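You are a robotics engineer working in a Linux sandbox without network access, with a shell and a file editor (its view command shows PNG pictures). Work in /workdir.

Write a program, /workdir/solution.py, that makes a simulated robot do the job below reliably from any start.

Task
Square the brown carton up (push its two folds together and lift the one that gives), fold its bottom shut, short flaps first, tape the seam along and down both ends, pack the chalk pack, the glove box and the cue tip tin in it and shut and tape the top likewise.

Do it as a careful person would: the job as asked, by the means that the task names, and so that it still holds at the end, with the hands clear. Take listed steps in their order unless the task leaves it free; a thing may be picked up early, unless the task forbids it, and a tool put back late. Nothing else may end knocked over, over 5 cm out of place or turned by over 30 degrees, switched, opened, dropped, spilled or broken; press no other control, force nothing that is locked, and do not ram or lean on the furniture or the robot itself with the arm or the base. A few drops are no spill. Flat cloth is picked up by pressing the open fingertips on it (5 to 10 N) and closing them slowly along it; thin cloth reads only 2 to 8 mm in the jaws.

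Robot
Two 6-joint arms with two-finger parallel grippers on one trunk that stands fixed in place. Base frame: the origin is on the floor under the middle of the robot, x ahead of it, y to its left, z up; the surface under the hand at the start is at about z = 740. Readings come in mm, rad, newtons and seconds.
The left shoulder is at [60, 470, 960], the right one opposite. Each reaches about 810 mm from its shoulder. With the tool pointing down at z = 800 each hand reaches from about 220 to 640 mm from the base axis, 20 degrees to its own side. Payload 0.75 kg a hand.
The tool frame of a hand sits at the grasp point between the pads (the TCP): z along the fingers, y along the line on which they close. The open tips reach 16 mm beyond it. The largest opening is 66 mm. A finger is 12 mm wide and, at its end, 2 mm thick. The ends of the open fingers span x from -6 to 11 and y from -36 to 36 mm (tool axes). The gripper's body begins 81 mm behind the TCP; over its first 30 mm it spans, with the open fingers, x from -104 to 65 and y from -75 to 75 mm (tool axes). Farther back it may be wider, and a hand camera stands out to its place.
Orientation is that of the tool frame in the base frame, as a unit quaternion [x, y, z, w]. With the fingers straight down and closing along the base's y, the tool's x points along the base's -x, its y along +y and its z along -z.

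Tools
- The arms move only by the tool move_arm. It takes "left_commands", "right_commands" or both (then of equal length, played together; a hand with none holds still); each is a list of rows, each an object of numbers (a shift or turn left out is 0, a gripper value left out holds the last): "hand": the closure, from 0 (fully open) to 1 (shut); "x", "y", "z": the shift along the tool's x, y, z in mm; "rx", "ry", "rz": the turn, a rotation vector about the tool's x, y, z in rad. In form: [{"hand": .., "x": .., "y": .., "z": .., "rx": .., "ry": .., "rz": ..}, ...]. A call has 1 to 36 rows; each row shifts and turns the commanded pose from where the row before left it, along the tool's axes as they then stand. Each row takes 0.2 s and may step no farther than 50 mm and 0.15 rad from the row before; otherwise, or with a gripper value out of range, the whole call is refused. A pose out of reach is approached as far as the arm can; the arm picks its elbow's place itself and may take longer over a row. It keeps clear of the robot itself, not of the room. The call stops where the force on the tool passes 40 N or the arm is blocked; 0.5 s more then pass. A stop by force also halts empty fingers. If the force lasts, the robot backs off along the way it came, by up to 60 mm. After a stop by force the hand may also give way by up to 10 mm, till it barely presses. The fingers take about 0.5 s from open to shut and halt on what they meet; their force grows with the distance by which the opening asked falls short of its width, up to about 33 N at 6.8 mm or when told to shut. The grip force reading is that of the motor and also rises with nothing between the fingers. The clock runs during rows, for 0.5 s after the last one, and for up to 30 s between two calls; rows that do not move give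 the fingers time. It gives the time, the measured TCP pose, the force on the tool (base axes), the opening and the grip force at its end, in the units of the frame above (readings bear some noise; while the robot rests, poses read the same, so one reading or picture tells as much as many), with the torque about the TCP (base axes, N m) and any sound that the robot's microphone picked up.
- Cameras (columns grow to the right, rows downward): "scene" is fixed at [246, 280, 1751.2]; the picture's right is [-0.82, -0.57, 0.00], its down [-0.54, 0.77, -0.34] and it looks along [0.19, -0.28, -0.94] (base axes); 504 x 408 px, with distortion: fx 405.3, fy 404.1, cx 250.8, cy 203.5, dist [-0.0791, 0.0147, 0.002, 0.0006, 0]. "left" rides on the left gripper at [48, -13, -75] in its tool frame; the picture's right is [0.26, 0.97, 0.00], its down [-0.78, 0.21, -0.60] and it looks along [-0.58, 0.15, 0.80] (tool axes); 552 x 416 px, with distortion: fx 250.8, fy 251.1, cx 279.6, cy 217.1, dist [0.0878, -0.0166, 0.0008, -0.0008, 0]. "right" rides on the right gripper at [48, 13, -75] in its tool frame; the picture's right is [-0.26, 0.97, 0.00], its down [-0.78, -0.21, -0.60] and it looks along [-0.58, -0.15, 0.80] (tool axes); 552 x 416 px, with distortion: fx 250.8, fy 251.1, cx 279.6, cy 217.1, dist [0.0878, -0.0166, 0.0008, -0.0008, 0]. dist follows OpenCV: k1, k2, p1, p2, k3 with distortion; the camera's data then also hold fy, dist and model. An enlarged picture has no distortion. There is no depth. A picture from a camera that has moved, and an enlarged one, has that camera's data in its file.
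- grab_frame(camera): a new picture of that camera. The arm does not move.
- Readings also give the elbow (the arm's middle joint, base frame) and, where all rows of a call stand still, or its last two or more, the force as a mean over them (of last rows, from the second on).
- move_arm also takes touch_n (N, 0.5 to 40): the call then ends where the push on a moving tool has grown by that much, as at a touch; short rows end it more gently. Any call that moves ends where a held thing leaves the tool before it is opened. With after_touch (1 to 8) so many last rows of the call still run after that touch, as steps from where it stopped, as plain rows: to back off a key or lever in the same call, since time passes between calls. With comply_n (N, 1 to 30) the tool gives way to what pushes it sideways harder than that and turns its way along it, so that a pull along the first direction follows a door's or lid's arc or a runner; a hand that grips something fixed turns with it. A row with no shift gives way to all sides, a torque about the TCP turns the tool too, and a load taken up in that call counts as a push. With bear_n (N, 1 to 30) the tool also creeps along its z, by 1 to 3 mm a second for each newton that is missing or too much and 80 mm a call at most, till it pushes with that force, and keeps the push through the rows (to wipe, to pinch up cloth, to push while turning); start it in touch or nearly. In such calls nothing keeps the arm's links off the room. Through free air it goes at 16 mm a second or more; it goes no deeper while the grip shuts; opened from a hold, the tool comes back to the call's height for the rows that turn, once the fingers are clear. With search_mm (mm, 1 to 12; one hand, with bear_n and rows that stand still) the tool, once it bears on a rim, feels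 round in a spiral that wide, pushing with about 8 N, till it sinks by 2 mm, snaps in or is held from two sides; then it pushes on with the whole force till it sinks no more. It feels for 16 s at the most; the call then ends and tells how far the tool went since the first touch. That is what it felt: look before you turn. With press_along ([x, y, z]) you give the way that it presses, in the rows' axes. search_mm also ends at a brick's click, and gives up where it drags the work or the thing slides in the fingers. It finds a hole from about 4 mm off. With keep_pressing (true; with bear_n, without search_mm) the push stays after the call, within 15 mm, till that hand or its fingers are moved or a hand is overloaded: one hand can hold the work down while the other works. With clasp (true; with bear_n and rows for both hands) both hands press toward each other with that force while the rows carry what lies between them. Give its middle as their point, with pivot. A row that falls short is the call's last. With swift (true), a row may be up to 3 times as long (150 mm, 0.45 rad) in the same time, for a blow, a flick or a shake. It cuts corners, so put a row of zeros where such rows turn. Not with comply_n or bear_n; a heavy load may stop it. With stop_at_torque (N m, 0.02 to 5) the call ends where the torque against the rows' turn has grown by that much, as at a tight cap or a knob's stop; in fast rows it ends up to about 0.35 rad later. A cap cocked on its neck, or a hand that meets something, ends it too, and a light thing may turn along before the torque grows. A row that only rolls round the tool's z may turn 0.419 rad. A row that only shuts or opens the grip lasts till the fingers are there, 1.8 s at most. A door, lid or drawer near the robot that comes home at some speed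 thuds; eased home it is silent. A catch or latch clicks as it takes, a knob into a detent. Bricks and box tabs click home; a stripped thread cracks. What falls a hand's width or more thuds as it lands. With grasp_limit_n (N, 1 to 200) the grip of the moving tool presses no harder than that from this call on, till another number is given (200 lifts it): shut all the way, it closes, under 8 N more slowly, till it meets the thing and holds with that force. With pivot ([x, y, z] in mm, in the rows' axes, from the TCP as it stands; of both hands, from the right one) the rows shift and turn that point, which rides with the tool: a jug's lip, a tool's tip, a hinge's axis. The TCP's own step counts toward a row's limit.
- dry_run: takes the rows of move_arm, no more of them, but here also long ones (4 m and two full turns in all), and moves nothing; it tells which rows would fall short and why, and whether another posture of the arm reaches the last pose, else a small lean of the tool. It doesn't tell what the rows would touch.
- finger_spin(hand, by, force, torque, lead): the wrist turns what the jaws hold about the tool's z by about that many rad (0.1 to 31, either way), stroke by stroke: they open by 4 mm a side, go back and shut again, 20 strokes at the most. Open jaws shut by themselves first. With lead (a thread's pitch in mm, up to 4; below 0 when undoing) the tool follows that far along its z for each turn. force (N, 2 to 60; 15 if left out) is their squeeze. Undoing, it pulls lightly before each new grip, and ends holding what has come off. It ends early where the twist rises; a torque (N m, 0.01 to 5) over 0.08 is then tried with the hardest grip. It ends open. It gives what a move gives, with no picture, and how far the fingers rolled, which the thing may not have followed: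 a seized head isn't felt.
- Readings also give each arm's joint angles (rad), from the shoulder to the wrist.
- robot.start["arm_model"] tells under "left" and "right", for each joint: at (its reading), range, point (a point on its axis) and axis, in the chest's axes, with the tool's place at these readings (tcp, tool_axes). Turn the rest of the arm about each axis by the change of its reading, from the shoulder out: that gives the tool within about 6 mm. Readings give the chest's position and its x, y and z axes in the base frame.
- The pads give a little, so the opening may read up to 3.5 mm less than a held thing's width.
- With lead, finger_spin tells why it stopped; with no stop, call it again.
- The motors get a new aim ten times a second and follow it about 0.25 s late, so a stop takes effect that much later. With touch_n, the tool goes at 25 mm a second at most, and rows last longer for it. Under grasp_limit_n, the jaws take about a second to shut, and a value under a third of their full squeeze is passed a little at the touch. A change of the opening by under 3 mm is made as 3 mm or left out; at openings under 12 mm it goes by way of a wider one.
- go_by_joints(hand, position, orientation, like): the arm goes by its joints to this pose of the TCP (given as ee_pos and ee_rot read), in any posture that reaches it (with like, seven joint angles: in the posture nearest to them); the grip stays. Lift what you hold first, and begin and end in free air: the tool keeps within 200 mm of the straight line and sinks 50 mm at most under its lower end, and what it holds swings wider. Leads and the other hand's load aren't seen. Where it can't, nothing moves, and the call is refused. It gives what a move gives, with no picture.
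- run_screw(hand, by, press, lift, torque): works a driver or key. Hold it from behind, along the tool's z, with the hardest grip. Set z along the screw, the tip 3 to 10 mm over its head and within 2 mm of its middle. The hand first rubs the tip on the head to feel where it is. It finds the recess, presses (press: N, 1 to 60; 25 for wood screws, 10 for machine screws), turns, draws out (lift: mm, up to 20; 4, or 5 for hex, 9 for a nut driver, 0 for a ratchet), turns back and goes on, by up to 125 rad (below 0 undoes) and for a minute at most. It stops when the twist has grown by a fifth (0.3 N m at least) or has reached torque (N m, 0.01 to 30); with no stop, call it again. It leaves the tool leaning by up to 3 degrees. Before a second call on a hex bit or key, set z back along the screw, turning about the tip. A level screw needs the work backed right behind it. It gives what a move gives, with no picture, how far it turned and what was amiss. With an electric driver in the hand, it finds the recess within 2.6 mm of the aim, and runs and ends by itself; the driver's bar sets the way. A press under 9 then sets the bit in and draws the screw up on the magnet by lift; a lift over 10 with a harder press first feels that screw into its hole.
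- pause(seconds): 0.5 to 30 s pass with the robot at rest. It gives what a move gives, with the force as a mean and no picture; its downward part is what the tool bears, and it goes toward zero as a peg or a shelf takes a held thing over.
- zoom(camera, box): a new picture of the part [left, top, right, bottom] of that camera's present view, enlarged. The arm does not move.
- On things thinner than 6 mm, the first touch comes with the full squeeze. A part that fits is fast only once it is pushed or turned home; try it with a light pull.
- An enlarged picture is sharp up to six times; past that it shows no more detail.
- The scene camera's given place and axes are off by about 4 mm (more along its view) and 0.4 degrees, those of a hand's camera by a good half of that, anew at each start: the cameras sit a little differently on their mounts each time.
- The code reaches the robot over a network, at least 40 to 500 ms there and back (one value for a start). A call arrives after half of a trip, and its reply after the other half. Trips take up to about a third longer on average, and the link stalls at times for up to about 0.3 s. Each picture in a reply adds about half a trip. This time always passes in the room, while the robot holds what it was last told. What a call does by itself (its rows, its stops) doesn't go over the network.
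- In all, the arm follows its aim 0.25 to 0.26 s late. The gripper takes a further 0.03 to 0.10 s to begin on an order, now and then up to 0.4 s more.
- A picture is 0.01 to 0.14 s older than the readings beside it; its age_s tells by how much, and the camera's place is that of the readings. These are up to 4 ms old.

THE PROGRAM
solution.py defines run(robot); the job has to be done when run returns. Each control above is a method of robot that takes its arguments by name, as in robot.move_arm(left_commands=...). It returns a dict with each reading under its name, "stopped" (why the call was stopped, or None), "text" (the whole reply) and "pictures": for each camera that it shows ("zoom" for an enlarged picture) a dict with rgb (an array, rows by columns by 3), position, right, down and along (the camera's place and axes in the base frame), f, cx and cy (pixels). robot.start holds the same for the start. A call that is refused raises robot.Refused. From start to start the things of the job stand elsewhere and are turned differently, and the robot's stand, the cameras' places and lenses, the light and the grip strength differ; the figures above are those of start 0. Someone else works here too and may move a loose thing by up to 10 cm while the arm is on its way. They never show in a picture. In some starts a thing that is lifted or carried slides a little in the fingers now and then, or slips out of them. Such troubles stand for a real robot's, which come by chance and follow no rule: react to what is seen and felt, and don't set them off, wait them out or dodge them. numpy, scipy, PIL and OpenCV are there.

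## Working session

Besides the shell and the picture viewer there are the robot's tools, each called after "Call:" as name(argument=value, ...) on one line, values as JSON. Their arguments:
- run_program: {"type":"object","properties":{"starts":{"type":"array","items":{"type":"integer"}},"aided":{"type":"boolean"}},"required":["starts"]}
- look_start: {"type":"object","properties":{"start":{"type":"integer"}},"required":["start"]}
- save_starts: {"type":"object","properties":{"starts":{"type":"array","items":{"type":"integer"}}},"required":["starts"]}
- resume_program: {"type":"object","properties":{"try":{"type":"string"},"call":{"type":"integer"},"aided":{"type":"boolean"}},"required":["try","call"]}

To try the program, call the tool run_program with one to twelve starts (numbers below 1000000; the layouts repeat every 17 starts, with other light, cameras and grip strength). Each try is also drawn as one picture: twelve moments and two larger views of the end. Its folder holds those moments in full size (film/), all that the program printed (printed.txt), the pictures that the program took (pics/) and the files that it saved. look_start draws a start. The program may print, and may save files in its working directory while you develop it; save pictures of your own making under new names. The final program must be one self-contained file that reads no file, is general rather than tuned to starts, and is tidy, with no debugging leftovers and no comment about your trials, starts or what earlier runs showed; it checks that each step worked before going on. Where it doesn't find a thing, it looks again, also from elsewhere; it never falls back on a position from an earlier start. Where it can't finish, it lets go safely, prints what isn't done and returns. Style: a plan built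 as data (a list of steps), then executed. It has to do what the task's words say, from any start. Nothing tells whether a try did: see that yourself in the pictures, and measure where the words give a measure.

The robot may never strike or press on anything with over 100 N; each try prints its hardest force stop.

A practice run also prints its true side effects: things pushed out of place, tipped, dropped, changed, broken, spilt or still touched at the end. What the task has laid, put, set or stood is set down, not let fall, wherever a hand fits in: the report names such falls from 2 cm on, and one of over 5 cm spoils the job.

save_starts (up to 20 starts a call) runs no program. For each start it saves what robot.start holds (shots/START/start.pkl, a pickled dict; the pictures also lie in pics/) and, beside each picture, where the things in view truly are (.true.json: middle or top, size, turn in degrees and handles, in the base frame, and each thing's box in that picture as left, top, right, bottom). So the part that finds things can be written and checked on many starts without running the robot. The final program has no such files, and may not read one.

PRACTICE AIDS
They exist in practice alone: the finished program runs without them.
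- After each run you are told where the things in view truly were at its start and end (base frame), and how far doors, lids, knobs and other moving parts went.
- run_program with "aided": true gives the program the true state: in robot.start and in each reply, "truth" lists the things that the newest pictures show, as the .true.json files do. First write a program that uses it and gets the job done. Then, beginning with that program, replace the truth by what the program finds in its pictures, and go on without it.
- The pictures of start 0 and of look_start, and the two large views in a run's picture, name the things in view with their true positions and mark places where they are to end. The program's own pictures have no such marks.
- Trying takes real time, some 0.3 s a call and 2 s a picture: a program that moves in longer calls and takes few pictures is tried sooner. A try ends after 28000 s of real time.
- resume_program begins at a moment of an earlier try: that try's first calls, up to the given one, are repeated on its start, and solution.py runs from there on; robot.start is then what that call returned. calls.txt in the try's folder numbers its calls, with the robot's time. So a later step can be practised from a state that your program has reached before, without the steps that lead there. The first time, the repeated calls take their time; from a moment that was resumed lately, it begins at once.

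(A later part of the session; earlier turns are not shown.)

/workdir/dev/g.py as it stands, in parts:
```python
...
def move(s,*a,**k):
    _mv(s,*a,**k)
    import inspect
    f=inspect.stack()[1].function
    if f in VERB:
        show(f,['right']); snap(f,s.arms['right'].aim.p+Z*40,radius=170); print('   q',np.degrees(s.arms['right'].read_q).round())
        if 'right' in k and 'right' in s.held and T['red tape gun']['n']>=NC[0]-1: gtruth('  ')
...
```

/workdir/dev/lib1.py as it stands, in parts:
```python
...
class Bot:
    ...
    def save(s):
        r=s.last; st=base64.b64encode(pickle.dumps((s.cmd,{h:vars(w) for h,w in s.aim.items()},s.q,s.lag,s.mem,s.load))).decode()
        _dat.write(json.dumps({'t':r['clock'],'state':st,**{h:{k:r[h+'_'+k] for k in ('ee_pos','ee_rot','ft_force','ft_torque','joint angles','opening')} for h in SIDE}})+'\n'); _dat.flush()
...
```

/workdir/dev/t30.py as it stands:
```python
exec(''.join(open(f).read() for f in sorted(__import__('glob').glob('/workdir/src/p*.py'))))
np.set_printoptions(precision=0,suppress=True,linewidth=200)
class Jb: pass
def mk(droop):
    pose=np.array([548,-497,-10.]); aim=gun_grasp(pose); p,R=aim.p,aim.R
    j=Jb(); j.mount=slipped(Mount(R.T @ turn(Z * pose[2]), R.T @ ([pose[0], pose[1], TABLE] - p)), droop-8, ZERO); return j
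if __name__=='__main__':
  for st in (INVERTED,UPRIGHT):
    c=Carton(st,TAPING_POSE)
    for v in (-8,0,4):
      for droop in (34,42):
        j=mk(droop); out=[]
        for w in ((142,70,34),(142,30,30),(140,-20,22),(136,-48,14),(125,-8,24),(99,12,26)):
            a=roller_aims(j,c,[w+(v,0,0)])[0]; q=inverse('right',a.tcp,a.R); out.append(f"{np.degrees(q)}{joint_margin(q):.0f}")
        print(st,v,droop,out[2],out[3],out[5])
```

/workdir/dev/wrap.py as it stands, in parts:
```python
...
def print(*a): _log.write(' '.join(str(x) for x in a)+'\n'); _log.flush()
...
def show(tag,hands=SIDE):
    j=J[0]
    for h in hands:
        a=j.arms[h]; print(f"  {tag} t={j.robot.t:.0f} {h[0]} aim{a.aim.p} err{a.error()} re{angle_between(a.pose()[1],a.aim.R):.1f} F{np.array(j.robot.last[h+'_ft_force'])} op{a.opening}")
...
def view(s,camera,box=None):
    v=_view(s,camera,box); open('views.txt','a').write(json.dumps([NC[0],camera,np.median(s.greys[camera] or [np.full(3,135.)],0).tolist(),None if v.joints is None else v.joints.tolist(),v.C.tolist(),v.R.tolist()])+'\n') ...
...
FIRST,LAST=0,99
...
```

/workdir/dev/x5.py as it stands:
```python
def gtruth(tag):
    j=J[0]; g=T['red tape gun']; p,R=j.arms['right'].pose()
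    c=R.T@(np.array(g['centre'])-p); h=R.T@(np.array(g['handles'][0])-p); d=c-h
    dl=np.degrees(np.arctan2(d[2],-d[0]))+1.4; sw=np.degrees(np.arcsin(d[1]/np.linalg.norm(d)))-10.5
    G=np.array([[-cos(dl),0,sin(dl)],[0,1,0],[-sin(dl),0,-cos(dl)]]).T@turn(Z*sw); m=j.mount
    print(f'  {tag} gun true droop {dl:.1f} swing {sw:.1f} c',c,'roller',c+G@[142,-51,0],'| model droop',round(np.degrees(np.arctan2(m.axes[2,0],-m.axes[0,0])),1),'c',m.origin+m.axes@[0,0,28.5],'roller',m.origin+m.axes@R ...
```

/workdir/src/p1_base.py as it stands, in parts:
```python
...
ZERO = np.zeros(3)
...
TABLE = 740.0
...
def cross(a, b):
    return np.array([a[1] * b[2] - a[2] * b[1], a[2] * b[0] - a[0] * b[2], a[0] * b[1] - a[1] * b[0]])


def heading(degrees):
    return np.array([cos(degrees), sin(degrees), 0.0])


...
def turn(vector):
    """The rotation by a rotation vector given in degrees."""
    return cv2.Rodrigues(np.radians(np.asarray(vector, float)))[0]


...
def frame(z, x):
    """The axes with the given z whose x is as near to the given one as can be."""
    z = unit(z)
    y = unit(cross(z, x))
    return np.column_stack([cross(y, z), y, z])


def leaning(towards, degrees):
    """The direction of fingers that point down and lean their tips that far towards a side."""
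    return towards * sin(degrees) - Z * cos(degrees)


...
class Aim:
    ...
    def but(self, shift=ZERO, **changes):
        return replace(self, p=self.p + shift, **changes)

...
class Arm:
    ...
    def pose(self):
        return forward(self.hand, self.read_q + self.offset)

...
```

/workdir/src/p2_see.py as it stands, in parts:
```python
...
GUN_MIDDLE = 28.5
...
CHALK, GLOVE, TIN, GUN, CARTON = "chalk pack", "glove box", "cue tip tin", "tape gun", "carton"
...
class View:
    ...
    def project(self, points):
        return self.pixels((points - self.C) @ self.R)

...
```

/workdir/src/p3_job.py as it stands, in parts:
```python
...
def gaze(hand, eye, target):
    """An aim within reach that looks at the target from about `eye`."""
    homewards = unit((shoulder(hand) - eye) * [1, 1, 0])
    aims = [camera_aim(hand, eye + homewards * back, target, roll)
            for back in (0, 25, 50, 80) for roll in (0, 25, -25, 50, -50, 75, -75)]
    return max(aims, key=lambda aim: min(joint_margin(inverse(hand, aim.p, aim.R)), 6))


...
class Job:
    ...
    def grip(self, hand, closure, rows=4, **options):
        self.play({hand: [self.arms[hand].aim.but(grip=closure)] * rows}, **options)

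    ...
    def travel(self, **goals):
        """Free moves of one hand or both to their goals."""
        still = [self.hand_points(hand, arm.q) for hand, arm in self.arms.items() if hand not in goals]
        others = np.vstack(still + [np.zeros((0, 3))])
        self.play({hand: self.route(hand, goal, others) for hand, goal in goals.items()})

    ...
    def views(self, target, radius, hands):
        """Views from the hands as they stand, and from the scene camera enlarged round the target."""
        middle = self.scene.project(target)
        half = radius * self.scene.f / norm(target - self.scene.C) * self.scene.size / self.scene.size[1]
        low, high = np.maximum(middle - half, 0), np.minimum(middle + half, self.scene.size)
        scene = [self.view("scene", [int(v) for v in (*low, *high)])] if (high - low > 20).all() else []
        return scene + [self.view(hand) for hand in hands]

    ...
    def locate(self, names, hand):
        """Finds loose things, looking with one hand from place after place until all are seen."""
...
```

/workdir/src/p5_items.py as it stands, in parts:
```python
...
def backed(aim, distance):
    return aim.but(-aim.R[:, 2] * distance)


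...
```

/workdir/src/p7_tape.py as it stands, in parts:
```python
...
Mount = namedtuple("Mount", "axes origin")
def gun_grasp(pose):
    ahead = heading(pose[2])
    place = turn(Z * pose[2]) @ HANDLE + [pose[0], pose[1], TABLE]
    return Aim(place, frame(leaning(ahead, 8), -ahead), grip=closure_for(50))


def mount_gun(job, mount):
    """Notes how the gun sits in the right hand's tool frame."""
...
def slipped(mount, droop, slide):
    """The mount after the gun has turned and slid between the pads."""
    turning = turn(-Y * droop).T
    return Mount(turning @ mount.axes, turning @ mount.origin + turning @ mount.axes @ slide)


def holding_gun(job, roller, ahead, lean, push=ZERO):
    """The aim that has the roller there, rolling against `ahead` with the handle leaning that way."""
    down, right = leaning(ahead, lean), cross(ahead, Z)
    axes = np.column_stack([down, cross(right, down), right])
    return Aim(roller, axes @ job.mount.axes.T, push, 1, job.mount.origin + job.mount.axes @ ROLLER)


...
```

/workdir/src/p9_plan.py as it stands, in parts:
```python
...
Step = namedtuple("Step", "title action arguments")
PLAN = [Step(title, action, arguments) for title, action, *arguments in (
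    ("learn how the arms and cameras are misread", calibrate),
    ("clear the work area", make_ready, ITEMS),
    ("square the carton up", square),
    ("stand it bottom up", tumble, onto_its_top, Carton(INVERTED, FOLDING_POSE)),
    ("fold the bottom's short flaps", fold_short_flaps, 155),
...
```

```bash
cd /workdir && cat src/p6_carton.py src/p9_plan.py
```

```text
# ---------------------------------------------------------------- squaring and turning the carton

FOLDING_POSE = np.array([410.0, -30, 90])
TAPING_POSE = np.array([385.0, -65, 20])


def both(poses):
    """Turns a list of {hand: aim} into {hand: list of aims}."""
    return {hand: [pose[hand] for pose in poses] for hand in poses[0]}


def stopper(c, across, height, lean=24, push=ZERO):
    """The left fingertips, which stop the fold that stays on the table."""
    ahead, left = c.axes
    stretch = np.interp(norm(c.point(0, LENGTH / 2, 960) - shoulder("left")), [500, 560, 680], [-14, 0, 20])
    R = turn(-left * stretch) @ frame(leaning(-left, lean), -ahead)
    return Aim(c.point(0, across, TABLE + height), R, push, 1, np.array([0, -2, 16.0]))


def lifter(c, skew, push=ZERO):
    """The right fingers, a little apart: the lower tip meets the flat fold, later the corner nests between both."""
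    ahead, left = c.axes
    lean, opening = np.interp(skew, [20, 85, 95, 135], [25, 40, 40, 22]), 24
    top = opening * min(1 / cos(lean), cos(lean) + sin(lean) * cos(skew) / sin(max(skew, 1)))
    nested = np.clip((skew - 20) / 50, 0, 1)
    at = np.array([2, opening / 2 - top * cos(lean), 16 - top * sin(lean) * nested])
    fold = c.point(0, -LENGTH / 2 - WIDTH * cos(skew), TABLE + BOARD + WIDTH * sin(skew))
    outside = (Z - left * (1 + cos(skew))) * BOARD * nested
    return Aim(fold + outside, frame(leaning(left, lean), -ahead), push, closure_for(opening), at)


def squeeze(c, skew, rise=0.0, effort=1.0):
    """Both hands pushing the folds together along the carton's diagonal."""
    left = c.axes[1]
    line = unit(stopper(c, 110, BOARD).p - lifter(c, skew).p) * np.interp(skew, [10, 20, 45, 70], [15, 12, 7, 5]) * effort
    return {"left": stopper(c, 110, 0, 24 + skew / 5, -left * (line @ left) * min(1, (100 - skew) / 30) - Z),
            "right": lifter(c, skew, line - Z * np.interp(skew, [45, 88], [0, 11])).but(Z * rise)}


def spare_span(job):
    """How much farther apart the two hands are than they should be."""
    left, right = job.arms.values()
    return norm(left.aim.p + left.error() - right.aim.p - right.error()) - norm(left.aim.p - right.aim.p)


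def pop_open(job, height):
    """Pushes the folds together, the free one at the seam between its two layers, and lifts it; True if it gives."""
    c = job.approach_carton(lambda c: {"left": stopper(c, 122, 60), "right": lifter(c, c.skew).but(Z * 55 - c.axes[1] * 15)})
    left, arm = c.axes[1], job.arms["right"]
    aim, rise = lifter(c, c.skew).but(-left * 9), 0.0
    if c.skew < 10:
        job.move((12, 4), 1, left=stopper(c, 120, 0), right=[aim, replace(aim, p=aim.p * [1, 1, 0] + Z * TABLE, push=-Z * 3)])
        wanted = arm.aim.p[2] + arm.error()[2] + height + WIDTH * (sin(c.skew) - sin(2))
        rise = wanted - aim.p[2]
        for near in (3, 6):
            job.move(3, 1, left=stopper(c, 118 - near, 0, push=-Z), right=aim.but(left * near + Z * rise))
            rise += wanted - arm.aim.p[2] - arm.error()[2]
    else:
        job.move(12, left=stopper(c, 120, 0), right=aim)
    job.move(4, 1, **both([squeeze(c, c.skew, rise, 0.2), squeeze(c, c.skew, rise)]))
    path = [squeeze(c, skew, rise) for skew in (c.skew, 6, 10, 15, 20, 30, 40) if skew >= c.skew]
    if spare_span(job) > -15:
        job.move(9, 1, **both(path))
        if abs(spare_span(job)) < 12:
            return True
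        job.move(12, **both(path[::-1] + [squeeze(c, c.skew, rise, 0.1)]))
    job.withdraw()
    return False


def square(job):
    """Opens the flat carton and bends it past square, so that it springs back to square."""
    if abs(job.locate_carton().skew - 90) < 5:
        return
    if not any(pop_open(job, height) for height in (8, 10, 6.5, 9)):
        raise Setback("the fold does not give")
    c = job.carton
    left = c.axes[1]
    job.move(9, **both([squeeze(c, skew) for skew in (50, 60, 70, 80, 88) if skew > min(c.skew, 85)]))
    job.move(25, left=[stopper(c, 125, 40, 40), stopper(c, 170, 150, 30), stopper(c, 220, 200, 20)])
    job.move(10, right=[lifter(c, skew, left * side - Z * down) for skew, side, down in
                        ((95, 3.5, 14), (105, 2.5, 12), (115, 1.5, 9), (125, 0.5, 7), (135, 0, 6))])
    job.wait(10)
    job.move((15, 15, 10, 15, 35), right=[lifter(c, skew, -Z * down) for skew, down in ((120, 3), (105, 2), (92, 0))]
             + [lifter(c, 88).but(Z * up - left * up) for up in (30, 80)])
    job.carton = replace(c, skew=90.0)
    if abs(job.locate_carton().skew - 90) > 5:
        raise Setback(f"the carton stands at {job.carton.skew:.0f} degrees")


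@dataclass
class Tumble:
    """A turn of the carton, clasped between the two left fingertips and the shut right ones."""
    start: np.ndarray
    end: np.ndarray
    half: float
    above: float
    roll: float
    angle: float
    tilts: tuple
    height: object

    def hands(self, t, gap=0.0, push=0.0, lift=0.0):
        x, y, yaw = self.start + (self.end - self.start) * t
        swivel = turn(Z * yaw)
        R = swivel @ turn(Y * self.angle * t)
        middle = np.array([x, y, TABLE + self.height(t) + lift])
        tilt = np.interp(t, np.linspace(0, 1, len(self.tilts)), self.tilts)
        return {hand: Aim(middle + R @ [0, s * (self.half + gap), self.above],
                          R @ turn(Y * self.roll) @ turn(X * s * tilt) @ frame(-s * Y, -Z),
                          -s * push * R[:, 1], 0.1 if hand == "left" else 1, Z * 16) for hand, s in SIDE.items()}

    def hovers(self):
        return self.hands(0, 45, lift=50)

    def perform(self, job, push):
        job.move((25, 8, 8), **both([self.hands(0, 22), self.hands(0), self.hands(0, push=push)]))
        job.move(20, **both([self.hands(t, push=push, lift=12) for t in np.linspace(0, 1, int(abs(self.angle) / 7) + 1)]))
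        job.move((5, 8, 10, 35), **both([self.hands(1, push=push, lift=-2), self.hands(1, lift=-2), self.hands(1, 25),
                                         self.hands(1, 70, lift=60)]))


def onto_its_top(c):
    return Tumble(c.pose, FOLDING_POSE - [0, 0, 90], LENGTH / 2 + BOARD, 15, 10, 90, (12, 6, 0),
                  lambda t: 127 * sin(90 * t) + 78.5 * cos(90 * t))


def onto_its_bottom(c):
    return Tumble(np.array([*c.pose[:2], wrap(c.pose[2], 180)]), PACKING_POSE, WIDTH / 2 + BOARD, 5, 180, -180, (4, 15, 25),
                  lambda t: max(114 * sin(180 * t) + depth * cos(180 * t) for depth in (MIDDLE[INVERTED], -MIDDLE[UPRIGHT])))


def tumble(job, plan, result):
    """Clasps the carton between both hands and turns it over into the stance of `result`."""
    job.locate_carton()
    if job.carton.stance == result.stance:
        return
    plan(job.approach_carton(lambda c: plan(c).hovers())).perform(job, 10)
    job.carton = replace(result, skew=90.0)
    job.locate_carton()


def swing_path(c, pose, side, sense):
    """The aims of a hand that pinches a long flap (side -1 or 1) and draws the carton round to a pose."""
    angle = c.flaps[1 + side]
    path = []
    for t in np.linspace(0, 1, int(abs(pose[2] - c.pose[2]) / 7) + 2):
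        now = replace(c, pose=c.pose + (pose - c.pose) * t)
        ahead, left = now.axes
        up = Z * cos(angle) - left * side * sin(angle)
        path.append(Aim(now.point(0, side * (WIDTH + BOARD) / 2, c.crease) + up * 57, frame(-up, ahead * sense)))
    return path


def best_swing(job, c, pose):
    options = [(hand, target, swing_path(c, target, side, sense)) for hand in SIDE for side in (1, -1) for sense in (1, -1)
               for target in (np.array([*pose[:2], pose[2] + half]) for half in range(-720, 721, 180))
               if abs(target[2] - c.pose[2]) < 130]

    def merit(option):
        hand, target, path = option
        ease = job.arms[hand].ease([backed(path[0], 55)] + path + [backed(path[-1], 55)])
        return min(ease, 10) - abs(target[2] - c.pose[2]) / 100

    return max(options, key=merit)


def swing(job, pose, tolerance):
    """Draws the standing carton round to a pose by one of its long flaps, unless it is near enough."""
    for _ in range(4):
        c = job.locate_carton()
        if c.taped or norm(c.pose[:2] - pose[:2]) < tolerance and abs(wrap(c.pose[2] - pose[2], 180)) < tolerance / 3:
            return

        def hovers(c):
            hand, _, path = best_swing(job, c, pose)
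            return {hand: backed(path[0], 55).but(grip=0.3)}

        hand, target, path = best_swing(job, job.approach_carton(hovers), pose)
        job.move(15, **{hand: path[0]})
        job.grip(hand, 1, 3, grasp_limit_n=200)
        job.move(12, **{hand: [aim.but(Z * 2) for aim in path[1:]]})
        job.grip(hand, 0.3, 3)
        job.move(20, **{hand: backed(path[-1], 55)})
        job.carton = replace(job.carton, pose=target)
    raise Setback("the carton does not come round")


# ---------------------------------------------------------------- flaps

def facing(c, direction):
    """The same carton with its heading reversed, if need be, so that it runs along a direction."""
    if c.axes[0] @ direction > 0:
        return c
    return replace(c, pose=np.array([*c.pose[:2], wrap(c.pose[2] + 180)]), flaps=c.flaps[2:] + c.flaps[:2])


def on_flap(crease, out, angle, radius, off):
    """A point off a flap's outer face, and that face's normal."""
    normal = out * cos(angle) + Z * sin(angle)
    return crease + radius * (Z * cos(angle) - out * sin(angle)) + normal * (BOARD / 2 + off), normal


def short_flap_tips(c, angles, radius=45, off=0, effort=1):
    ahead, left = c.axes
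    aims = {}
    for (hand, s), angle in zip(SIDE.items(), np.broadcast_to(angles, 2)):
        out = ahead * s
        p, normal = on_flap(c.point(s * (LENGTH + BOARD) / 2, -3, c.crease - LONG_CREASE + SHORT_CREASE), out, angle, radius, off)
        R = frame(leaning(-out, np.interp(angle, [0, 90, 140], [50, 25, 1])), -out) @ turn(Z * 55 * s)
        push = -normal * effort * np.interp(angle, [0, 50, 130, 155], [0, 3, 4.5, 7])
        aims[hand] = Aim(p, R, push, 1, np.array([np.interp(angle, [0, 60], [5, -5]), 0, 16]))
    return aims


def fold_short_flaps(job, farthest):
    """Bends both short flaps far into the carton, so that they spring back to level."""
    swing(job, FOLDING_POSE, 25)
    job.carton = facing(job.carton, Y)

    def start(c):
        return np.minimum([c.flaps[1], c.flaps[3]], 60) - 5

    c = job.approach_carton(lambda c: short_flap_tips(c, start(c), 55, 40))
    job.move(12, **both([short_flap_tips(c, angles) for angles in np.linspace(start(c), farthest, 14)]))
    job.wait(5)
    job.move((15,) * 5 + (30,), **both([short_flap_tips(c, angle, effort=(angle - 80) / 100) for angle in np.linspace(145, 80, 5)]
                                       + [short_flap_tips(c, 45, 110, 60, 0)]))
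    job.carton = replace(c, flaps=(c.flaps[0], 88, c.flaps[2], 88))
    if min(job.locate_carton().flaps[1::2]) < 68:
        raise Setback("a short flap still stands up")


def long_flap_tips(c, angles, radius=55, off=0, effort=1):
    aims = {}
    for (hand, s), angle in zip(SIDE.items(), np.broadcast_to(angles, 2)):
        out = c.axes[1] * s
        p, normal = on_flap(c.point(0, s * (WIDTH + BOARD) / 2, c.crease), out, angle, radius, off)
        R = frame(leaning(-out, np.interp(angle, [-30, 0, 90], [75, 65, 50])), -out)
        push = -normal * effort * np.interp(angle, [-30, 0, 50, 80, 92], [0, 1, 4, 6, 9])
        aims[hand] = Aim(p, R, push, 0.5, np.array([np.interp(angle, [0, 40], [5, -5]), 0, 16]))
    return aims


def fold_long_flaps(job):
    """Presses both long flaps down flat, so that they stay well over and one hand can shut them."""
    swing(job, TAPING_POSE, 10)
    job.carton = facing(job.carton, X)

    def start(c):
        return np.array([c.flaps[2], c.flaps[0]]) - 5

    c = job.approach_carton(lambda c: long_flap_tips(c, start(c), 60, 50))
    first = np.linspace(start(c), max(start(c).max(), 10), 4)
    job.move(10, **both([long_flap_tips(c, angles) for angles in [*first, *np.linspace(first[-1], 92, 10)]]))
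    job.wait(8)
    job.move((15, 15, 15, 30), **both([long_flap_tips(c, angle, effort=(angle - 50) / 60) for angle in (80, 65, 50)]
                                      + [long_flap_tips(c, 50, 70, 60, 0)]))
    job.carton = replace(c, flaps=(50, 88, 50, 88))
    if min(job.locate_carton().flaps[0::2]) < 40:
        raise Setback("a long flap springs back too far")


def spreading_tips(c, angle, lift=0.0):
    aims = {}
    for hand, s in SIDE.items():
        out = c.axes[1] * s
        p, normal = on_flap(c.point(0, s * (WIDTH + BOARD) / 2, c.crease), out, angle, 50, -BOARD)
        push = normal * np.interp(angle, [-55, -20, 0], [4, 3, 0])
        aims[hand] = Aim(p + Z * lift, frame(leaning(-out, 20), -out), push, 1, np.array([-6, 0, 14.0]))
    return aims


def spread_long_flaps(job):
    """Bends the long flaps outwards to make room for the hand."""
    swing(job, PACKING_POSE, 25)
    job.carton = facing(job.carton, X)
    c = job.approach_carton(lambda c: spreading_tips(c, 16, 70))
    job.move((15, 8), **both([spreading_tips(c, angle) for angle in np.linspace(16, -58, 9)]))
    job.wait(5)
    job.move((12, 12, 25), **both([spreading_tips(c, -30), spreading_tips(c, -5), spreading_tips(c, -5, 80)]))
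    job.carton = replace(c, flaps=(-30, c.flaps[1], -30, c.flaps[3]))
    if max(job.locate_carton().flaps[0::2]) > -20:
        raise Setback("a long flap does not stay spread")


# ---------------------------------------------------------------- the plan

Step = namedtuple("Step", "title action arguments")

PLAN = [Step(title, action, arguments) for title, action, *arguments in (
    ("learn how the arms and cameras are misread", calibrate),
    ("clear the work area", make_ready, ITEMS),
    ("square the carton up", square),
    ("stand it bottom up", tumble, onto_its_top, Carton(INVERTED, FOLDING_POSE)),
    ("fold the bottom's short flaps", fold_short_flaps, 155),
    ("fold the bottom's long flaps", fold_long_flaps),
    ("tape the bottom", tape_seam),
    ("put the tape gun back", return_gun),
    ("check the bottom's tape", inspect_tape),
    ("stand it on its bottom", tumble, onto_its_bottom, Carton(UPRIGHT, PACKING_POSE)),
    ("spread the top's long flaps", spread_long_flaps),
    ("pack the chalk pack", pack, CHALK, -30, -30, 0),
    ("pack the glove box", pack, GLOVE, 30, -29, 0),
    ("pack the cue tip tin", pack, TIN, 42, 42, 11),
    ("fold the top's short flaps", fold_short_flaps, 148),
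    ("fold the top's long flaps", fold_long_flaps),
    ("tape the top", tape_seam),
    ("put the tape gun back", return_gun),
    ("check the top's tape", inspect_tape),
    ("take the hands clear", Job.look_out),
)]
ATTEMPTS = 4


def succeeds(job, title, action, *arguments):
    try:
        action(job, *arguments)
        return True
    except (Setback, job.robot.Refused, ValueError) as trouble:
        print(f"Setback while trying to {title}: {trouble}")
        return False


def let_go(job):
    """Backs the hands out and lays down whatever they still hold."""
    for title, action in (("back out", Job.withdraw), ("set a thing down", set_down), ("put the tape gun back", return_gun)):
        any(succeeds(job, title, action) for _ in range(2))


def carry_out(job, step):
    for _ in range(ATTEMPTS):
        if succeeds(job, step.title, step.action, *step.arguments):
            return True
        let_go(job)
    return False


def run(robot):
    job = Job(robot)
    for i, step in enumerate(PLAN):
        if not carry_out(job, step):
            succeeds(job, PLAN[-1].title, PLAN[-1].action)
            print("Not done: " + "; ".join(later.title for later in PLAN[i:]))
            return
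    print("The carton is packed and taped.")
```

```bash
cd /workdir && sed -n 1,175p src/p2_see.py; cat dev/g.py dev/x5.py tools/gl.sh; cat dev/wrap.py
```

```text
# ---------------------------------------------------------------- shapes

class Boxes:
    """A shape made of boxes: their centres, their axes (as rows) and their half sizes."""

    CORNERS = np.array([[i, j, k] for i in (-1, 1) for j in (-1, 1) for k in (-1, 1)], float)

    def __init__(self, centres, axes, halves):
        self.centres, self.axes, self.halves = (np.asarray(v, float) for v in (centres, axes, halves))

    @classmethod
    def of(cls, parts):
        return cls(*zip(*parts))

    def placed(self, R, origin):
        return Boxes(self.centres @ R.T + origin, self.axes @ R.T, self.halves)

    def corners(self):
        return self.centres[:, None] + (self.CORNERS * self.halves[:, None]) @ self.axes

    def distance(self, points):
        local = np.abs(np.einsum("bij,nbj->nbi", self.axes, points[:, None] - self.centres)) - self.halves
        return float((np.linalg.norm(np.maximum(local, 0), axis=2) + np.minimum(local.max(2), 0)).min())

    def without(self, box):
        return Boxes(*(np.delete(v, box, 0) for v in (self.centres, self.axes, self.halves)))

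    def hit_by(self, origin, rays, reach=np.inf):
        start = np.einsum("bij,bj->bi", self.axes, origin - self.centres)
        step = (rays @ self.axes.reshape(-1, 3).T).reshape(len(rays), len(start), 3) + 1e-12
        a, b = (-self.halves - start) / step, (self.halves - start) / step
        return (np.minimum(np.maximum(a, b).min(2), reach) > np.maximum(np.minimum(a, b).max(2), 0)).any(1)

    def marks(self, spacing):
        """Points along the edges, as the box, the axis of the edge and the place in the box."""
        found = []
        for b, half in enumerate(self.halves):
            for k in np.nonzero(half > 3.5)[0]:
                n = max(2, int(2 * half[k] / spacing))
                for t in ((np.arange(n) + 0.5) / n * 2 - 1) * (half[k] - 2):
                    for s1, s2 in ((1, 1), (1, -1), (-1, 1), (-1, -1)):
                        place = half.copy()
                        place[k], place[k - 1], place[k - 2] = t, s1 * half[k - 1], s2 * half[k - 2]
                        found.append((b, k, place))
        return [np.array(v) for v in zip(*found)]

    def points(self, box, place):
        return self.centres[box] + np.einsum("ni,nij->nj", place, self.axes[box])


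def block(centre, size):
    return [(centre, np.eye(3), np.array(size) / 2)]


def drum(centre, radius, height, n=8):
    half = [radius, radius * np.tan(np.pi / 2 / n), height / 2]
    return [(centre, about_z(np.pi * k / n), half) for k in range(n)]


LENGTH, WIDTH, BOARD, FLAP = 220.0, 150.0, 3.5, 76.0
LONG_CREASE, SHORT_CREASE = 50.75, 46.5


def tube(skew, lower=(0, 0, 0, 0), upper=(0, 0, 0, 0)):
    """The carton round its middle, its length along x; flaps count from -y, +x, +y, -x, inward positive."""
    a, b = X * LENGTH / 2, heading(180 - skew) * WIDTH / 2
    parts = []
    for i, (middle, along) in enumerate(((-b, a), (a, b), (b, -a), (-a, -b))):
        d = unit(along)
        out = cross(d, Z)
        middle = middle + out * BOARD / 2
        crease, half_flap = (SHORT_CREASE, 72.0) if i % 2 else (LONG_CREASE, 107.2)
        parts.append((middle, [d, out, Z], [norm(along) + 0.4, BOARD / 2, crease]))
        for end, angle in ((-Z, lower[i]), (Z, upper[i])):
            u = end * cos(angle) - out * sin(angle)
            parts.append((middle + end * crease + u * FLAP / 2, [d, cross(u, d), u], [half_flap, BOARD / 2, FLAP / 2]))
    return Boxes.of(parts)


LYING, INVERTED, UPRIGHT = "lying", "inverted", "upright"
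MIDDLE = {INVERTED: 126.25, UPRIGHT: 52.5}


@dataclass
class Carton:
    """The carton's stance, pose, skew and upper flaps.

    Lying, the pose is that of the wall it lies on, with the open ends along the heading;
    else it is that of its middle, with the seam along the heading.
    """
    stance: str
    pose: np.ndarray
    skew: float = 90.0
    flaps: tuple = (0, 0, 0, 0)
    taped: bool = False

    @property
    def axes(self):
        return heading(self.pose[2]), heading(self.pose[2] + 90)

    @property
    def crease(self):
        return TABLE + MIDDLE[self.stance] + LONG_CREASE

    def point(self, along, across, z):
        ahead, left = self.axes
        return np.array([self.pose[0], self.pose[1], z]) + ahead * along + left * across

    def local(self, point):
        return np.array([(point - self.point(0, 0, 0)) @ axis for axis in self.axes])

    def numbers(self):
        return np.array([*self.pose, self.skew, *self.flaps], float)

    def given(self, numbers):
        return replace(self, pose=np.array(numbers[:3]), skew=numbers[3], flaps=tuple(numbers[4:]))

    def shape(self):
        if self.stance == LYING:
            middle = Z * BOARD + (Z * sin(self.skew) - Y * cos(self.skew)) * WIDTH / 2
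            return on_table(tube(self.skew).placed(np.column_stack([Y, Z, X]), middle), self.pose)
        lower = (90 if self.stance == UPRIGHT else 0,) * 4
        return on_table(tube(self.skew, lower, self.flaps).placed(np.eye(3), Z * MIDDLE[self.stance]), self.pose)


GUN_MIDDLE = 28.5
GUN_PARTS = block((-88.5, -17, GUN_MIDDLE), (129, 24, 30)) + drum((36, 9, GUN_MIDDLE), 53.5, 48)
TAPE_SPAN = [((108.0, -12, GUN_MIDDLE), about_z(np.radians(62.3)), (53, 0.5, 24))]
GUN_SHAPE = Boxes.of(GUN_PARTS)

# Each colour is one or more ranges: middle hue, half their width and least saturation.
CARD = ((30.5, 7.5, 0.32),)
TAPE = ((30, 6.5, 0.52),)
RED = ((2, 9, 0.3),)
ORANGE = ((17.5, 5.5, 0.38), (21, 6, 0.79))
GREEN = ((130, 30, 0.28),)
BLUE = ((218, 22, 0.28),)

Kind = namedtuple("Kind", "colour shape size period")
CHALK, GLOVE, TIN, GUN, CARTON = "chalk pack", "glove box", "cue tip tin", "tape gun", "carton"
KINDS = {
    CHALK: Kind(BLUE, Boxes.of(block((0, 0, 13), (96, 49, 26))), (96, 49, 26), 180),
    GLOVE: Kind(GREEN, Boxes.of(block((0, 0, 16), (80, 44, 32))), (80, 44, 32), 180),
    TIN: Kind(ORANGE, Boxes.of(drum((0, 0, 20), 25.3, 8, 6)), (51, 51, 24), 0),
    GUN: Kind(RED + TAPE, GUN_SHAPE, (307, 125, 58), 360),
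}


def on_table(shape, pose):
    return shape.placed(turn(Z * pose[2]), [pose[0], pose[1], TABLE])


# ---------------------------------------------------------------- seeing

def ramp(v):
    return np.clip(v, 0, 1)


def tint(rgb, colour):
    """How surely, from 0 to 1, white-balanced pixels are of a colour."""
    hue, saturation, value = np.moveaxis(cv2.cvtColor(rgb, cv2.COLOR_RGB2HSV), -1, 0)
    depth = np.max([np.minimum((half - np.abs(wrap(hue - middle))) / 2, (saturation - least) / 0.08)
                    for middle, half, least in colour], 0)
    return ramp(depth + 0.5) * ramp((value - 0.22) / 0.12)


def table_grey(rgb):
    rgb = rgb[::2, ::2].reshape(-1, 3) + 2.0
    grey = (np.ptp(np.log(rgb), axis=1) < 0.16) & (rgb.mean(1) > 65)
    return np.median(rgb[grey], 0) if grey.sum() > 1500 else None


Match = namedtuple("Match", "box place ray normal pixel")
_mg=measure_gun
def measure_gun(job): _mg(job); print('  fit',LASTFIT[0].x,fs(),LASTFIT[0].doubt); gtruth('measured')
_mv=Job.move
def move(s,*a,**k):
    _mv(s,*a,**k)
    import inspect
    f=inspect.stack()[1].function
    if f in VERB:
        show(f,['right']); snap(f,s.arms['right'].aim.p+Z*40,radius=170); print('   q',np.degrees(s.arms['right'].read_q).round())
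        if 'right' in k and 'right' in s.held and T['red tape gun']['n']>=NC[0]-1: gtruth('  ')
Job.move=move
VERB={'roll','return_gun'}
_roll=roll
def roll(job,c,way,holder=None,step=6):
    if not SPLIT: return _roll(job,c,way,holder,step)
    st=step if isinstance(step,tuple) else (step,)
    for i,w in enumerate(way): print('  way',w); _roll(job,c,(w,),holder,st[min(i,len(st)-1)])
SPLIT=True
def gtruth(tag):
    j=J[0]; g=T['red tape gun']; p,R=j.arms['right'].pose()
    c=R.T@(np.array(g['centre'])-p); h=R.T@(np.array(g['handles'][0])-p); d=c-h
    dl=np.degrees(np.arctan2(d[2],-d[0]))+1.4; sw=np.degrees(np.arcsin(d[1]/np.linalg.norm(d)))-10.5
    G=np.array([[-cos(dl),0,sin(dl)],[0,1,0],[-sin(dl),0,-cos(dl)]]).T@turn(Z*sw); m=j.mount
    print(f'  {tag} gun true droop {dl:.1f} swing {sw:.1f} c',c,'roller',c+G@[142,-51,0],'| model droop',round(np.degrees(np.arctan2(m.axes[2,0],-m.axes[0,0])),1),'c',m.origin+m.axes@[0,0,28.5],'roller',m.origin+m.axes@ROLLER,'op',j.arms['right'].opening)
cd /workdir; cat runs/$(ls runs | tail -1)/log.txt | sed -E 's/bB=.*rB=9.//; s/bW=.*//; s/\| model droop.*//; s/np.float64//g; s/ c \[.*//; s/ +/ /g; s/gun true//; s/roll t=[0-9]+ r aim\[[^]]*\]//' | grep -v "roll t=.*#\| l aim" | tr '\n' ' ' | sed -E 's/ (way|==|carton|tape gun|return_gun)/\n\1/g; s/ +/ /g' | cut -c1-${1:-200}

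# ======================= dev wrapper
import pickle, base64, io, time, zlib, traceback
np.set_printoptions(precision=1, suppress=True, linewidth=220)
_log=open('log.txt','a'); T={}; J=[None]; NC=[0]
def print(*a): _log.write(' '.join(str(x) for x in a)+'\n'); _log.flush()
class Proxy:
    def __init__(s,r): s._r=r; s.start=r.start; s.Refused=r.Refused; s.t=r.start.get('clock',0); s.last=r.start
    def __getattr__(s,n):
        f=getattr(s._r,n)
        def g(**k):
            t0=s.t; r=f(**k); NC[0]+=1; s.t=r.get('clock',s.t)
            if 'left_ee_pos' in r: s.last=r
            if r.get('truth'):
                for t in r['truth']: T[t['name']]=dict(t,n=NC[0])
            for key in r:
                if ('sound' in key or 'heard' in key) and r[key]: print('  SOUND',key,s.t,str(r[key])[:100])
            odd=[l for l in r.get('text','').splitlines() if l.strip() and l.split(':')[0] not in r and 'picture' not in l[:30]]
            if odd: open('texts.txt','a').write(f"#{NC[0]} {n} {' | '.join(odd)[:600]}\n")
            if n=='move_arm' and not r.get('stopped') and s.t-t0<0.2*max(len(k.get(h+'_commands',[])) for h in SIDE): print('  SHORT',s.t-t0,r['text'][:900])
            if r.get('stopped'): print('  STOP',s.t,r['stopped'][:250])
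            return r
        return g
class _P(pickle.Pickler):
    def persistent_id(s,o):
        if isinstance(o,Proxy): return 'robot'
        if isinstance(o,View): return 'none'
        if isinstance(o,type) and globals().get(o.__name__) is o: return 'c'+o.__name__
class _U(pickle.Unpickler):
    def persistent_load(s,i): return s.robot if i=='robot' else None if i=='none' else globals()[i[1:]]
def dump(job,i):
    b=io.BytesIO(); _P(b).dump(job); open('states.txt','a').write(f'{i} {NC[0]} {job.robot.t} {base64.b64encode(zlib.compress(b.getvalue())).decode()}\n')
def tstate():
    s=''; c=T.get('brown carton'); n=max([t['n'] for t in T.values()]+[0])
    for k,t in sorted(T.items(),key=lambda v:v[0].split()[::-1]):
        if 'now' in t and t['n']>=n-3 and abs(t['now'])>0.9:
            w=k.split()[2:]; s+=f" {''.join(x[0] if x!='bottom' else 'B' for x in w[:-1])}{'W' if w[-1]=='wall' else ''}={t['now']:.0f}"
    for k in ITEMS:
        t=T.get(k); f=T.get('brown carton')
        if t and f and t['n']>=n-3 and t['centre'][1]<90 and J[0].carton.stance==UPRIGHT:
            s+=f" {k[:2]}{np.r_[J[0].carton.local(np.array(t['centre'])),t['centre'][2]].round()}"
    return s
def tpose(c):
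    n=max([t['n'] for t in T.values()]+[0]); g=lambda k:T[k] if k in T and T[k]['n']>=n-3 else None
    f=g('brown carton')
    if not f: return None
    if c.stance==LYING: return np.array([*f['centre'][:2],c.pose[2]+wrap(f['yaw']+90-c.pose[2],180)])
    yaw=c.pose[2]+wrap(f['yaw']-c.pose[2],180); w=heading(yaw+90); p=np.array(f['centre'],float); p=p+w*76.75*np.sign((c.point(0,0,0)-p)@w)
    return np.array([p[0],p[1],yaw])
def show(tag,hands=SIDE):
    j=J[0]
    for h in hands:
        a=j.arms[h]; print(f"  {tag} t={j.robot.t:.0f} {h[0]} aim{a.aim.p} err{a.error()} re{angle_between(a.pose()[1],a.aim.R):.1f} F{np.array(j.robot.last[h+'_ft_force'])} op{a.opening}")
def snap(tag,target=None,radius=200):
    j=J[0]; j.views(j.carton_middle() if target is None else target,radius,()); t=tpose(j.carton)
    print(f'  {tag} t={j.robot.t:.0f} #{NC[0]}',None if t is None else t,'tilt',T.get('brown carton',{}).get('tilt'),tstate())
_refine=refine; LASTFIT=[None]
def refine(*a,**k): LASTFIT[0]=_refine(*a,**k); return LASTFIT[0]
def fs(): f=LASTFIT[0]; return f'n{f.edges} s{f.share:.2f} d{f.doubt[:3].max():.1f}' if f else ''
_find_carton=find_carton
def find_carton(views,e):
    c=_find_carton(views,e); x=LASTFIT[0].x; t=tpose(e.given(x))
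    print(f'  carton #{NC[0]}',x,fs(),'' if c else 'REJECT','err',None if t is None else x[:3]-t,tstate()); return c
_find_thing=find_thing
def find_thing(views,name,*a,**k):
    LASTFIT[0]=None; x=_find_thing(views,name,*a,**k); t=T.get('red tape gun' if name==GUN else name)
    print(f'  {name} #{NC[0]}',x,fs(),'err',None if x is None or t is None else np.r_[x[:2]-t['centre'][:2],wrap(x[2]-t['yaw'],KINDS[name].period or 1e-6)],'' if x is not None else t and t['centre']); return x
_fit_trims=fit_trims
def fit_trims(views,m,c):
    r=_fit_trims(views,m,c); t=tpose(c); print('  trims',len(views),f'res {r[2]:.2f}','err',None if t is None else r[0]-t,r[1]['left'][6:],r[1]['right'][6:]); return r
import json
_view=Job.view
def view(s,camera,box=None):
    v=_view(s,camera,box); open('views.txt','a').write(json.dumps([NC[0],camera,np.median(s.greys[camera] or [np.full(3,135.)],0).tolist(),None if v.joints is None else v.joints.tolist(),v.C.tolist(),v.R.tolist()])+'\n'); return v
Job.view=view
FIRST,LAST=0,99
def run(robot):
    px=Proxy(robot); first=0
    if robot.start.get('clock',0)>0:
        first,NC[0],_,b=RESUME; u=_U(io.BytesIO(zlib.decompress(base64.b64decode(b)))); u.robot=px; job=u.load(); [job.__dict__.setdefault(k,v) for k,v in Job(px).__dict__.items()]; job.view('scene')
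    else: job=Job(px)
    J[0]=job
    for i,step in list(enumerate(PLAN))[first:LAST+1]:
        dump(job,i); print(f'== {i} {step.title} t={px.t:.0f} #{NC[0]}')
        try: ok=carry_out(job,step) if RETRY else step.action(job,*step.arguments) or True
        except Exception: print(" <".join(f.name for f in traceback.extract_tb(__import__("sys").exc_info()[2])[1:]),"\nEXC",traceback.format_exc().splitlines()[-1]); return
        if not ok: print('GAVE UP'); return
    dump(job,i+1); print(f'== end t={px.t:.0f} #{NC[0]}')
RETRY=False
```

```bash
cd /workdir && ls runs | tail -30; ls runs/062*/ runs/062*/pics | head -40; cat dev/t34.py | head -60; cat dev/st.py; cat tools/mk.sh tools/res.py
```

```text
033_start7
034_start14
035_start14
036_start14
037_start14
038_start14
039_start14
040_start14
041_start14
042_start14
043_start14
044_start14
045_start14
046_start14
047_start14
048_start14
049_start14
050_start14
051_start14
052_start14
053_start14
054_start14
055_start14
056_start14
057_start14
058_start14
059_start14
060_start14
061_start14
062_start14
runs/062_start14/:
calls.txt
film
film.png
log.txt
pics
printed.txt
solution.py
states.txt
views.txt

runs/062_start14/pics:
516_right.json
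516_right.png
517_scene.json
517_scene.png
518_zoom.json
518_zoom.png
519_left.json
519_left.png
520_right.json
520_right.png
522_zoom.json
522_zoom.png
523_right.json
523_right.png
525_zoom.json
525_zoom.png
526_right.json
526_right.png
531_zoom.json
531_zoom.png
532_left.json
532_left.png
534_zoom.json
534_zoom.png
535_left.json
535_left.png
538_zoom.json
538_zoom.png
exec(open('/workdir/dev/t30.py').read().split("if __name__")[0])
import itertools
W=((142,70,34,-3),(142,30,30,-2),(139,-15,24,-1),(135,-33,18,-1),(126,-33,15,-1),(126,-20,18,-1),(126,-4,23,-1),(99,12,26,0),(55,12,24,0),(0,12,35,1),(-70,12,47,3),(-104,12,50,5),(-118,9,50,7),(-128,4,52,10),(-134,-2,58,13),(-134,-8,66,14),(-131,-44,66,14),(-130,-44,45,10),(-131,-44,29,6),(-155,-20,34,6),(-155,60,34,6))
J={d:mk(d) for d in (36,43)}
for st in (INVERTED,UPRIGHT):
  R=[]
  for pose in itertools.product((375,385,395,405),(-80,-65,-50,-35),(14,17,20,23)):
    lo,hi,q5,r,w5=999,0,999,999,None
    for d,(a,b,y) in itertools.product(J,((8,0,2.5),(-8,0,-2.5),(0,8,-2.5),(0,-8,2.5))):
        c=Carton(st,np.array(pose,float)+[a,b,y])
        for w,aim in zip(W,roller_aims(J[d],c,[w+(0,0) for w in W])):
            q=np.degrees(inverse('right',aim.tcp,aim.R)); wr=aim.tcp-HAND*aim.R[:,2]-shoulder('right')
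            lo=min(lo,q[2]); hi=max(hi,q[2]); r=min(r,norm(wr[:2]))
            if q[4]<q5: q5,w5=q[4],w
    R.append((min((lo-24)/2,(174-hi)*1.5,q5-8,(r-85)/3),pose,round(lo),round(hi),round(q5),round(r),w5))
  for x in sorted(R,reverse=True)[:6]+[x for x in R if x[1]==(385,-65,20)]: print(st,round(x[0],1),*x[1:])
import sys,glob,os
os.chdir('/tmp')
exec(''.join(open(f).read() for f in sorted(glob.glob('/workdir/src/p*.py')))+open('/workdir/dev/wrap.py').read().replace("def print(*a)","def _p(*a)"))
def state(run,n):
    d=glob.glob(f'/workdir/runs/{run}*')[0]
    L=[l.split() for l in open(d+'/states.txt') if int(l.split()[0])==n][-1]
    u=_U(io.BytesIO(zlib.decompress(base64.b64decode(L[3])))); u.robot=None; return u.load()
#!/bin/bash
# mk.sh [python lines appended]
cd /workdir; cat src/p*.py dev/wrap.py dev/resume.py > solution.py; for l in "$@"; do if [ -f "$l" ]; then cat "$l"; else echo "$l"; fi >> solution.py; done; python3 -c "import ast;ast.parse(open('solution.py').read())"
import sys,glob
d=glob.glob(f'/workdir/runs/{sys.argv[1]}*')[0]; n=int(sys.argv[2]); m=int(sys.argv[3]) if len(sys.argv)>3 else n
L=[l.split() for l in open(d+'/states.txt') if int(l.split()[0])==n][-1]
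open('/workdir/dev/resume.py','w').write(f'RESUME=({m},{L[1]},{L[2]},{L[3]!r})\n')
print(d,'call',L[1],'t',L[2],[l.strip()[:60] for l in open(d+'/calls.txt') if l.split()[0]==L[1]])
```

```bash
cd /workdir && cat runs/062*/calls.txt | sed -n 516,545p | cut -c1-150; python3 -c "
from PIL import Image
im=Image.open('runs/062_start14/pics/532_left.png'); print(im.size)
a=[Image.open('runs/062_start14/pics/'+n) for n in ('531_zoom.png','532_left.png')]
W=sum(i.size[0] for i in a); o=Image.new('RGB',(W,max(i.size[1] for i in a)))
x=0
for i in a: o.paste(i,(x,0)); x+=i.size[0]
o.save('/tmp/a.png')"; cat dev/t30.py; grep -h "grasp_force" runs/0[0-3]*/printed.txt 2>/dev/null | head
```

```text
516 766.6 s zoom
517 768.7 s move_arm
518 768.8 s zoom
519 769.9 s move_arm
520 770.0 s zoom
521 771.6 s move_arm
522 771.7 s zoom
523 774.7 s move_arm
524 774.8 s zoom
525 777.3 s move_arm
526 777.3 s zoom
527 778.8 s move_arm
528 778.8 s zoom
529 780.1 s move_arm
530 780.2 s zoom
531 781.6 s move_arm
532 781.7 s zoom
533 784.7 s move_arm
534 786.9 s move_arm
535 792.5 s move_arm
536 797.1 s move_arm
537 797.2 s zoom
538 799.4 s move_arm
539 799.5 s zoom
540 802.0 s move_arm
541 804.4 s move_arm
542 804.5 s zoom
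543 806.3 s move_arm
544 806.4 s zoom
545 806.5 s grab_frame
(552, 416)
exec(''.join(open(f).read() for f in sorted(__import__('glob').glob('/workdir/src/p*.py'))))
np.set_printoptions(precision=0,suppress=True,linewidth=200)
class Jb: pass
def mk(droop):
    pose=np.array([548,-497,-10.]); aim=gun_grasp(pose); p,R=aim.p,aim.R
    j=Jb(); j.mount=slipped(Mount(R.T @ turn(Z * pose[2]), R.T @ ([pose[0], pose[1], TABLE] - p)), droop-8, ZERO); return j
if __name__=='__main__':
  for st in (INVERTED,UPRIGHT):
    c=Carton(st,TAPING_POSE)
    for v in (-8,0,4):
      for droop in (34,42):
        j=mk(droop); out=[]
        for w in ((142,70,34),(142,30,30),(140,-20,22),(136,-48,14),(125,-8,24),(99,12,26)):
            a=roller_aims(j,c,[w+(v,0,0)])[0]; q=inverse('right',a.tcp,a.R); out.append(f"{np.degrees(q)}{joint_margin(q):.0f}")
        print(st,v,droop,out[2],out[3],out[5])
left_grasp_force: 0.1
right_grasp_force: 0.0
dict_keys(['stopped', 'text', 'clock', 'left_ee_pos', 'left_ee_rot', 'left_ft_force', 'left_ft_torque', 'left_opening', 'left_grasp_force', 'left_joint angles', 'left_elbow', 'right_ee_pos', 'right_ee_rot', 'right_ft_force', 'right_ft_torque', 'right_opening', 'right_grasp_force', 'right_joint angles', 'right_elbow', "right joints allow a turn about the tool's z of", 'chest position', 'chest axes', 'truth', 'pictures']) dict_keys([]) 1.4207453727722168
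```

View /tmp/a.png

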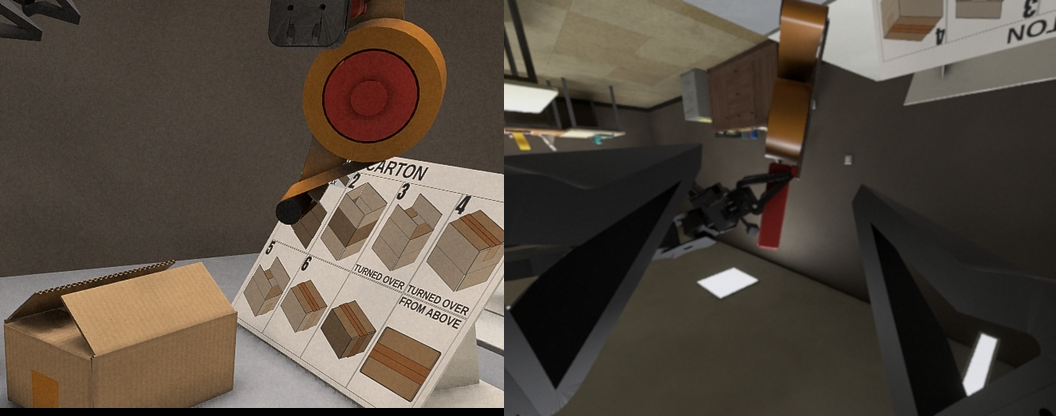

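```bash
cd /workdir && cat > dev/e1.py <<'EOF'
def exp(job):
    global HANDLE
    HANDLE=np.array([-85.0,-17,GUN_MIDDLE-1])
    job.locate([GUN],'right'); pose=job.things[GUN]; ahead=heading(pose[2])
    aim=gun_grasp(pose); aim=replace(aim,R=frame(leaning(ahead,20),-ahead))
    job.travel(right=backed(aim,130))
    job.move((25, 8), 1, right=[backed(aim, 45), aim])
    job.grip("right", 1, 5, grasp_limit_n=200)
    print('grasp force',job.robot.last['right_grasp_force'],job.arms['right'].opening)
    p, R = job.arms["right"].pose()
    mount_gun(job, slipped(Mount(R.T @ turn(Z * pose[2]), R.T @ ([pose[0], pose[1], TABLE] - p)), 70, ZERO))
    def look(tag):
        p,R=job.arms['right'].pose(); job.views(p+R[:,2]*60,200,()); show(tag,['right']); gtruth(tag)
    for up in (60,140,220,300):
        job.move(15,right=aim.but(Z*up,grip=1)); look(f'up{up}')
    ahead=heading(-30); roller=np.array([450.,-250,900]); mid=roller+Z*200
    job.travel(right=holding_gun(job,roller,ahead,0),left=gaze('left',mid-ahead*250+Z*20,mid))
    look('shown'); v=job.view('left'); m=v.project(job.arms['right'].pose()[0]+Z*25); job.view('left',[int(m[0]-80),int(m[1]-60),int(m[0]+80),int(m[1]+60)])
    side=cross(Z,ahead)
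    job.travel(left=gaze('left',mid+side*250+Z*20,mid)); v=job.view('left'); m=v.project(job.arms['right'].pose()[0]+Z*25); job.view('left',[int(m[0]-80),int(m[1]-60),int(m[0]+80),int(m[1]+60)])
    job.view('right')
    ahead=heading(-10); roller=np.array([570.,-450,TABLE+13])
    job.travel(right=holding_gun(job,roller+Z*90,ahead,55))
    job.move(10,right=holding_gun(job,roller+Z*10,ahead,55)); look('hover')
    for f in (0,4,7,10,13,16,20,10,0):
        job.move(5,1,right=holding_gun(job,roller,ahead,55,-Z*f)); look(f'push{f}')
    job.move(10,right=holding_gun(job,roller+Z*60,ahead,55)); look('off')
PLAN[16]=Step('exp',exp,()); LAST=16
EOF
python3 tools/res.py 059 16; tools/mk.sh dev/x5.py dev/e1.py
```

```text
/workdir/runs/059_start14 call 454 t 695.0 ['454 695.4 s grab_frame']
```

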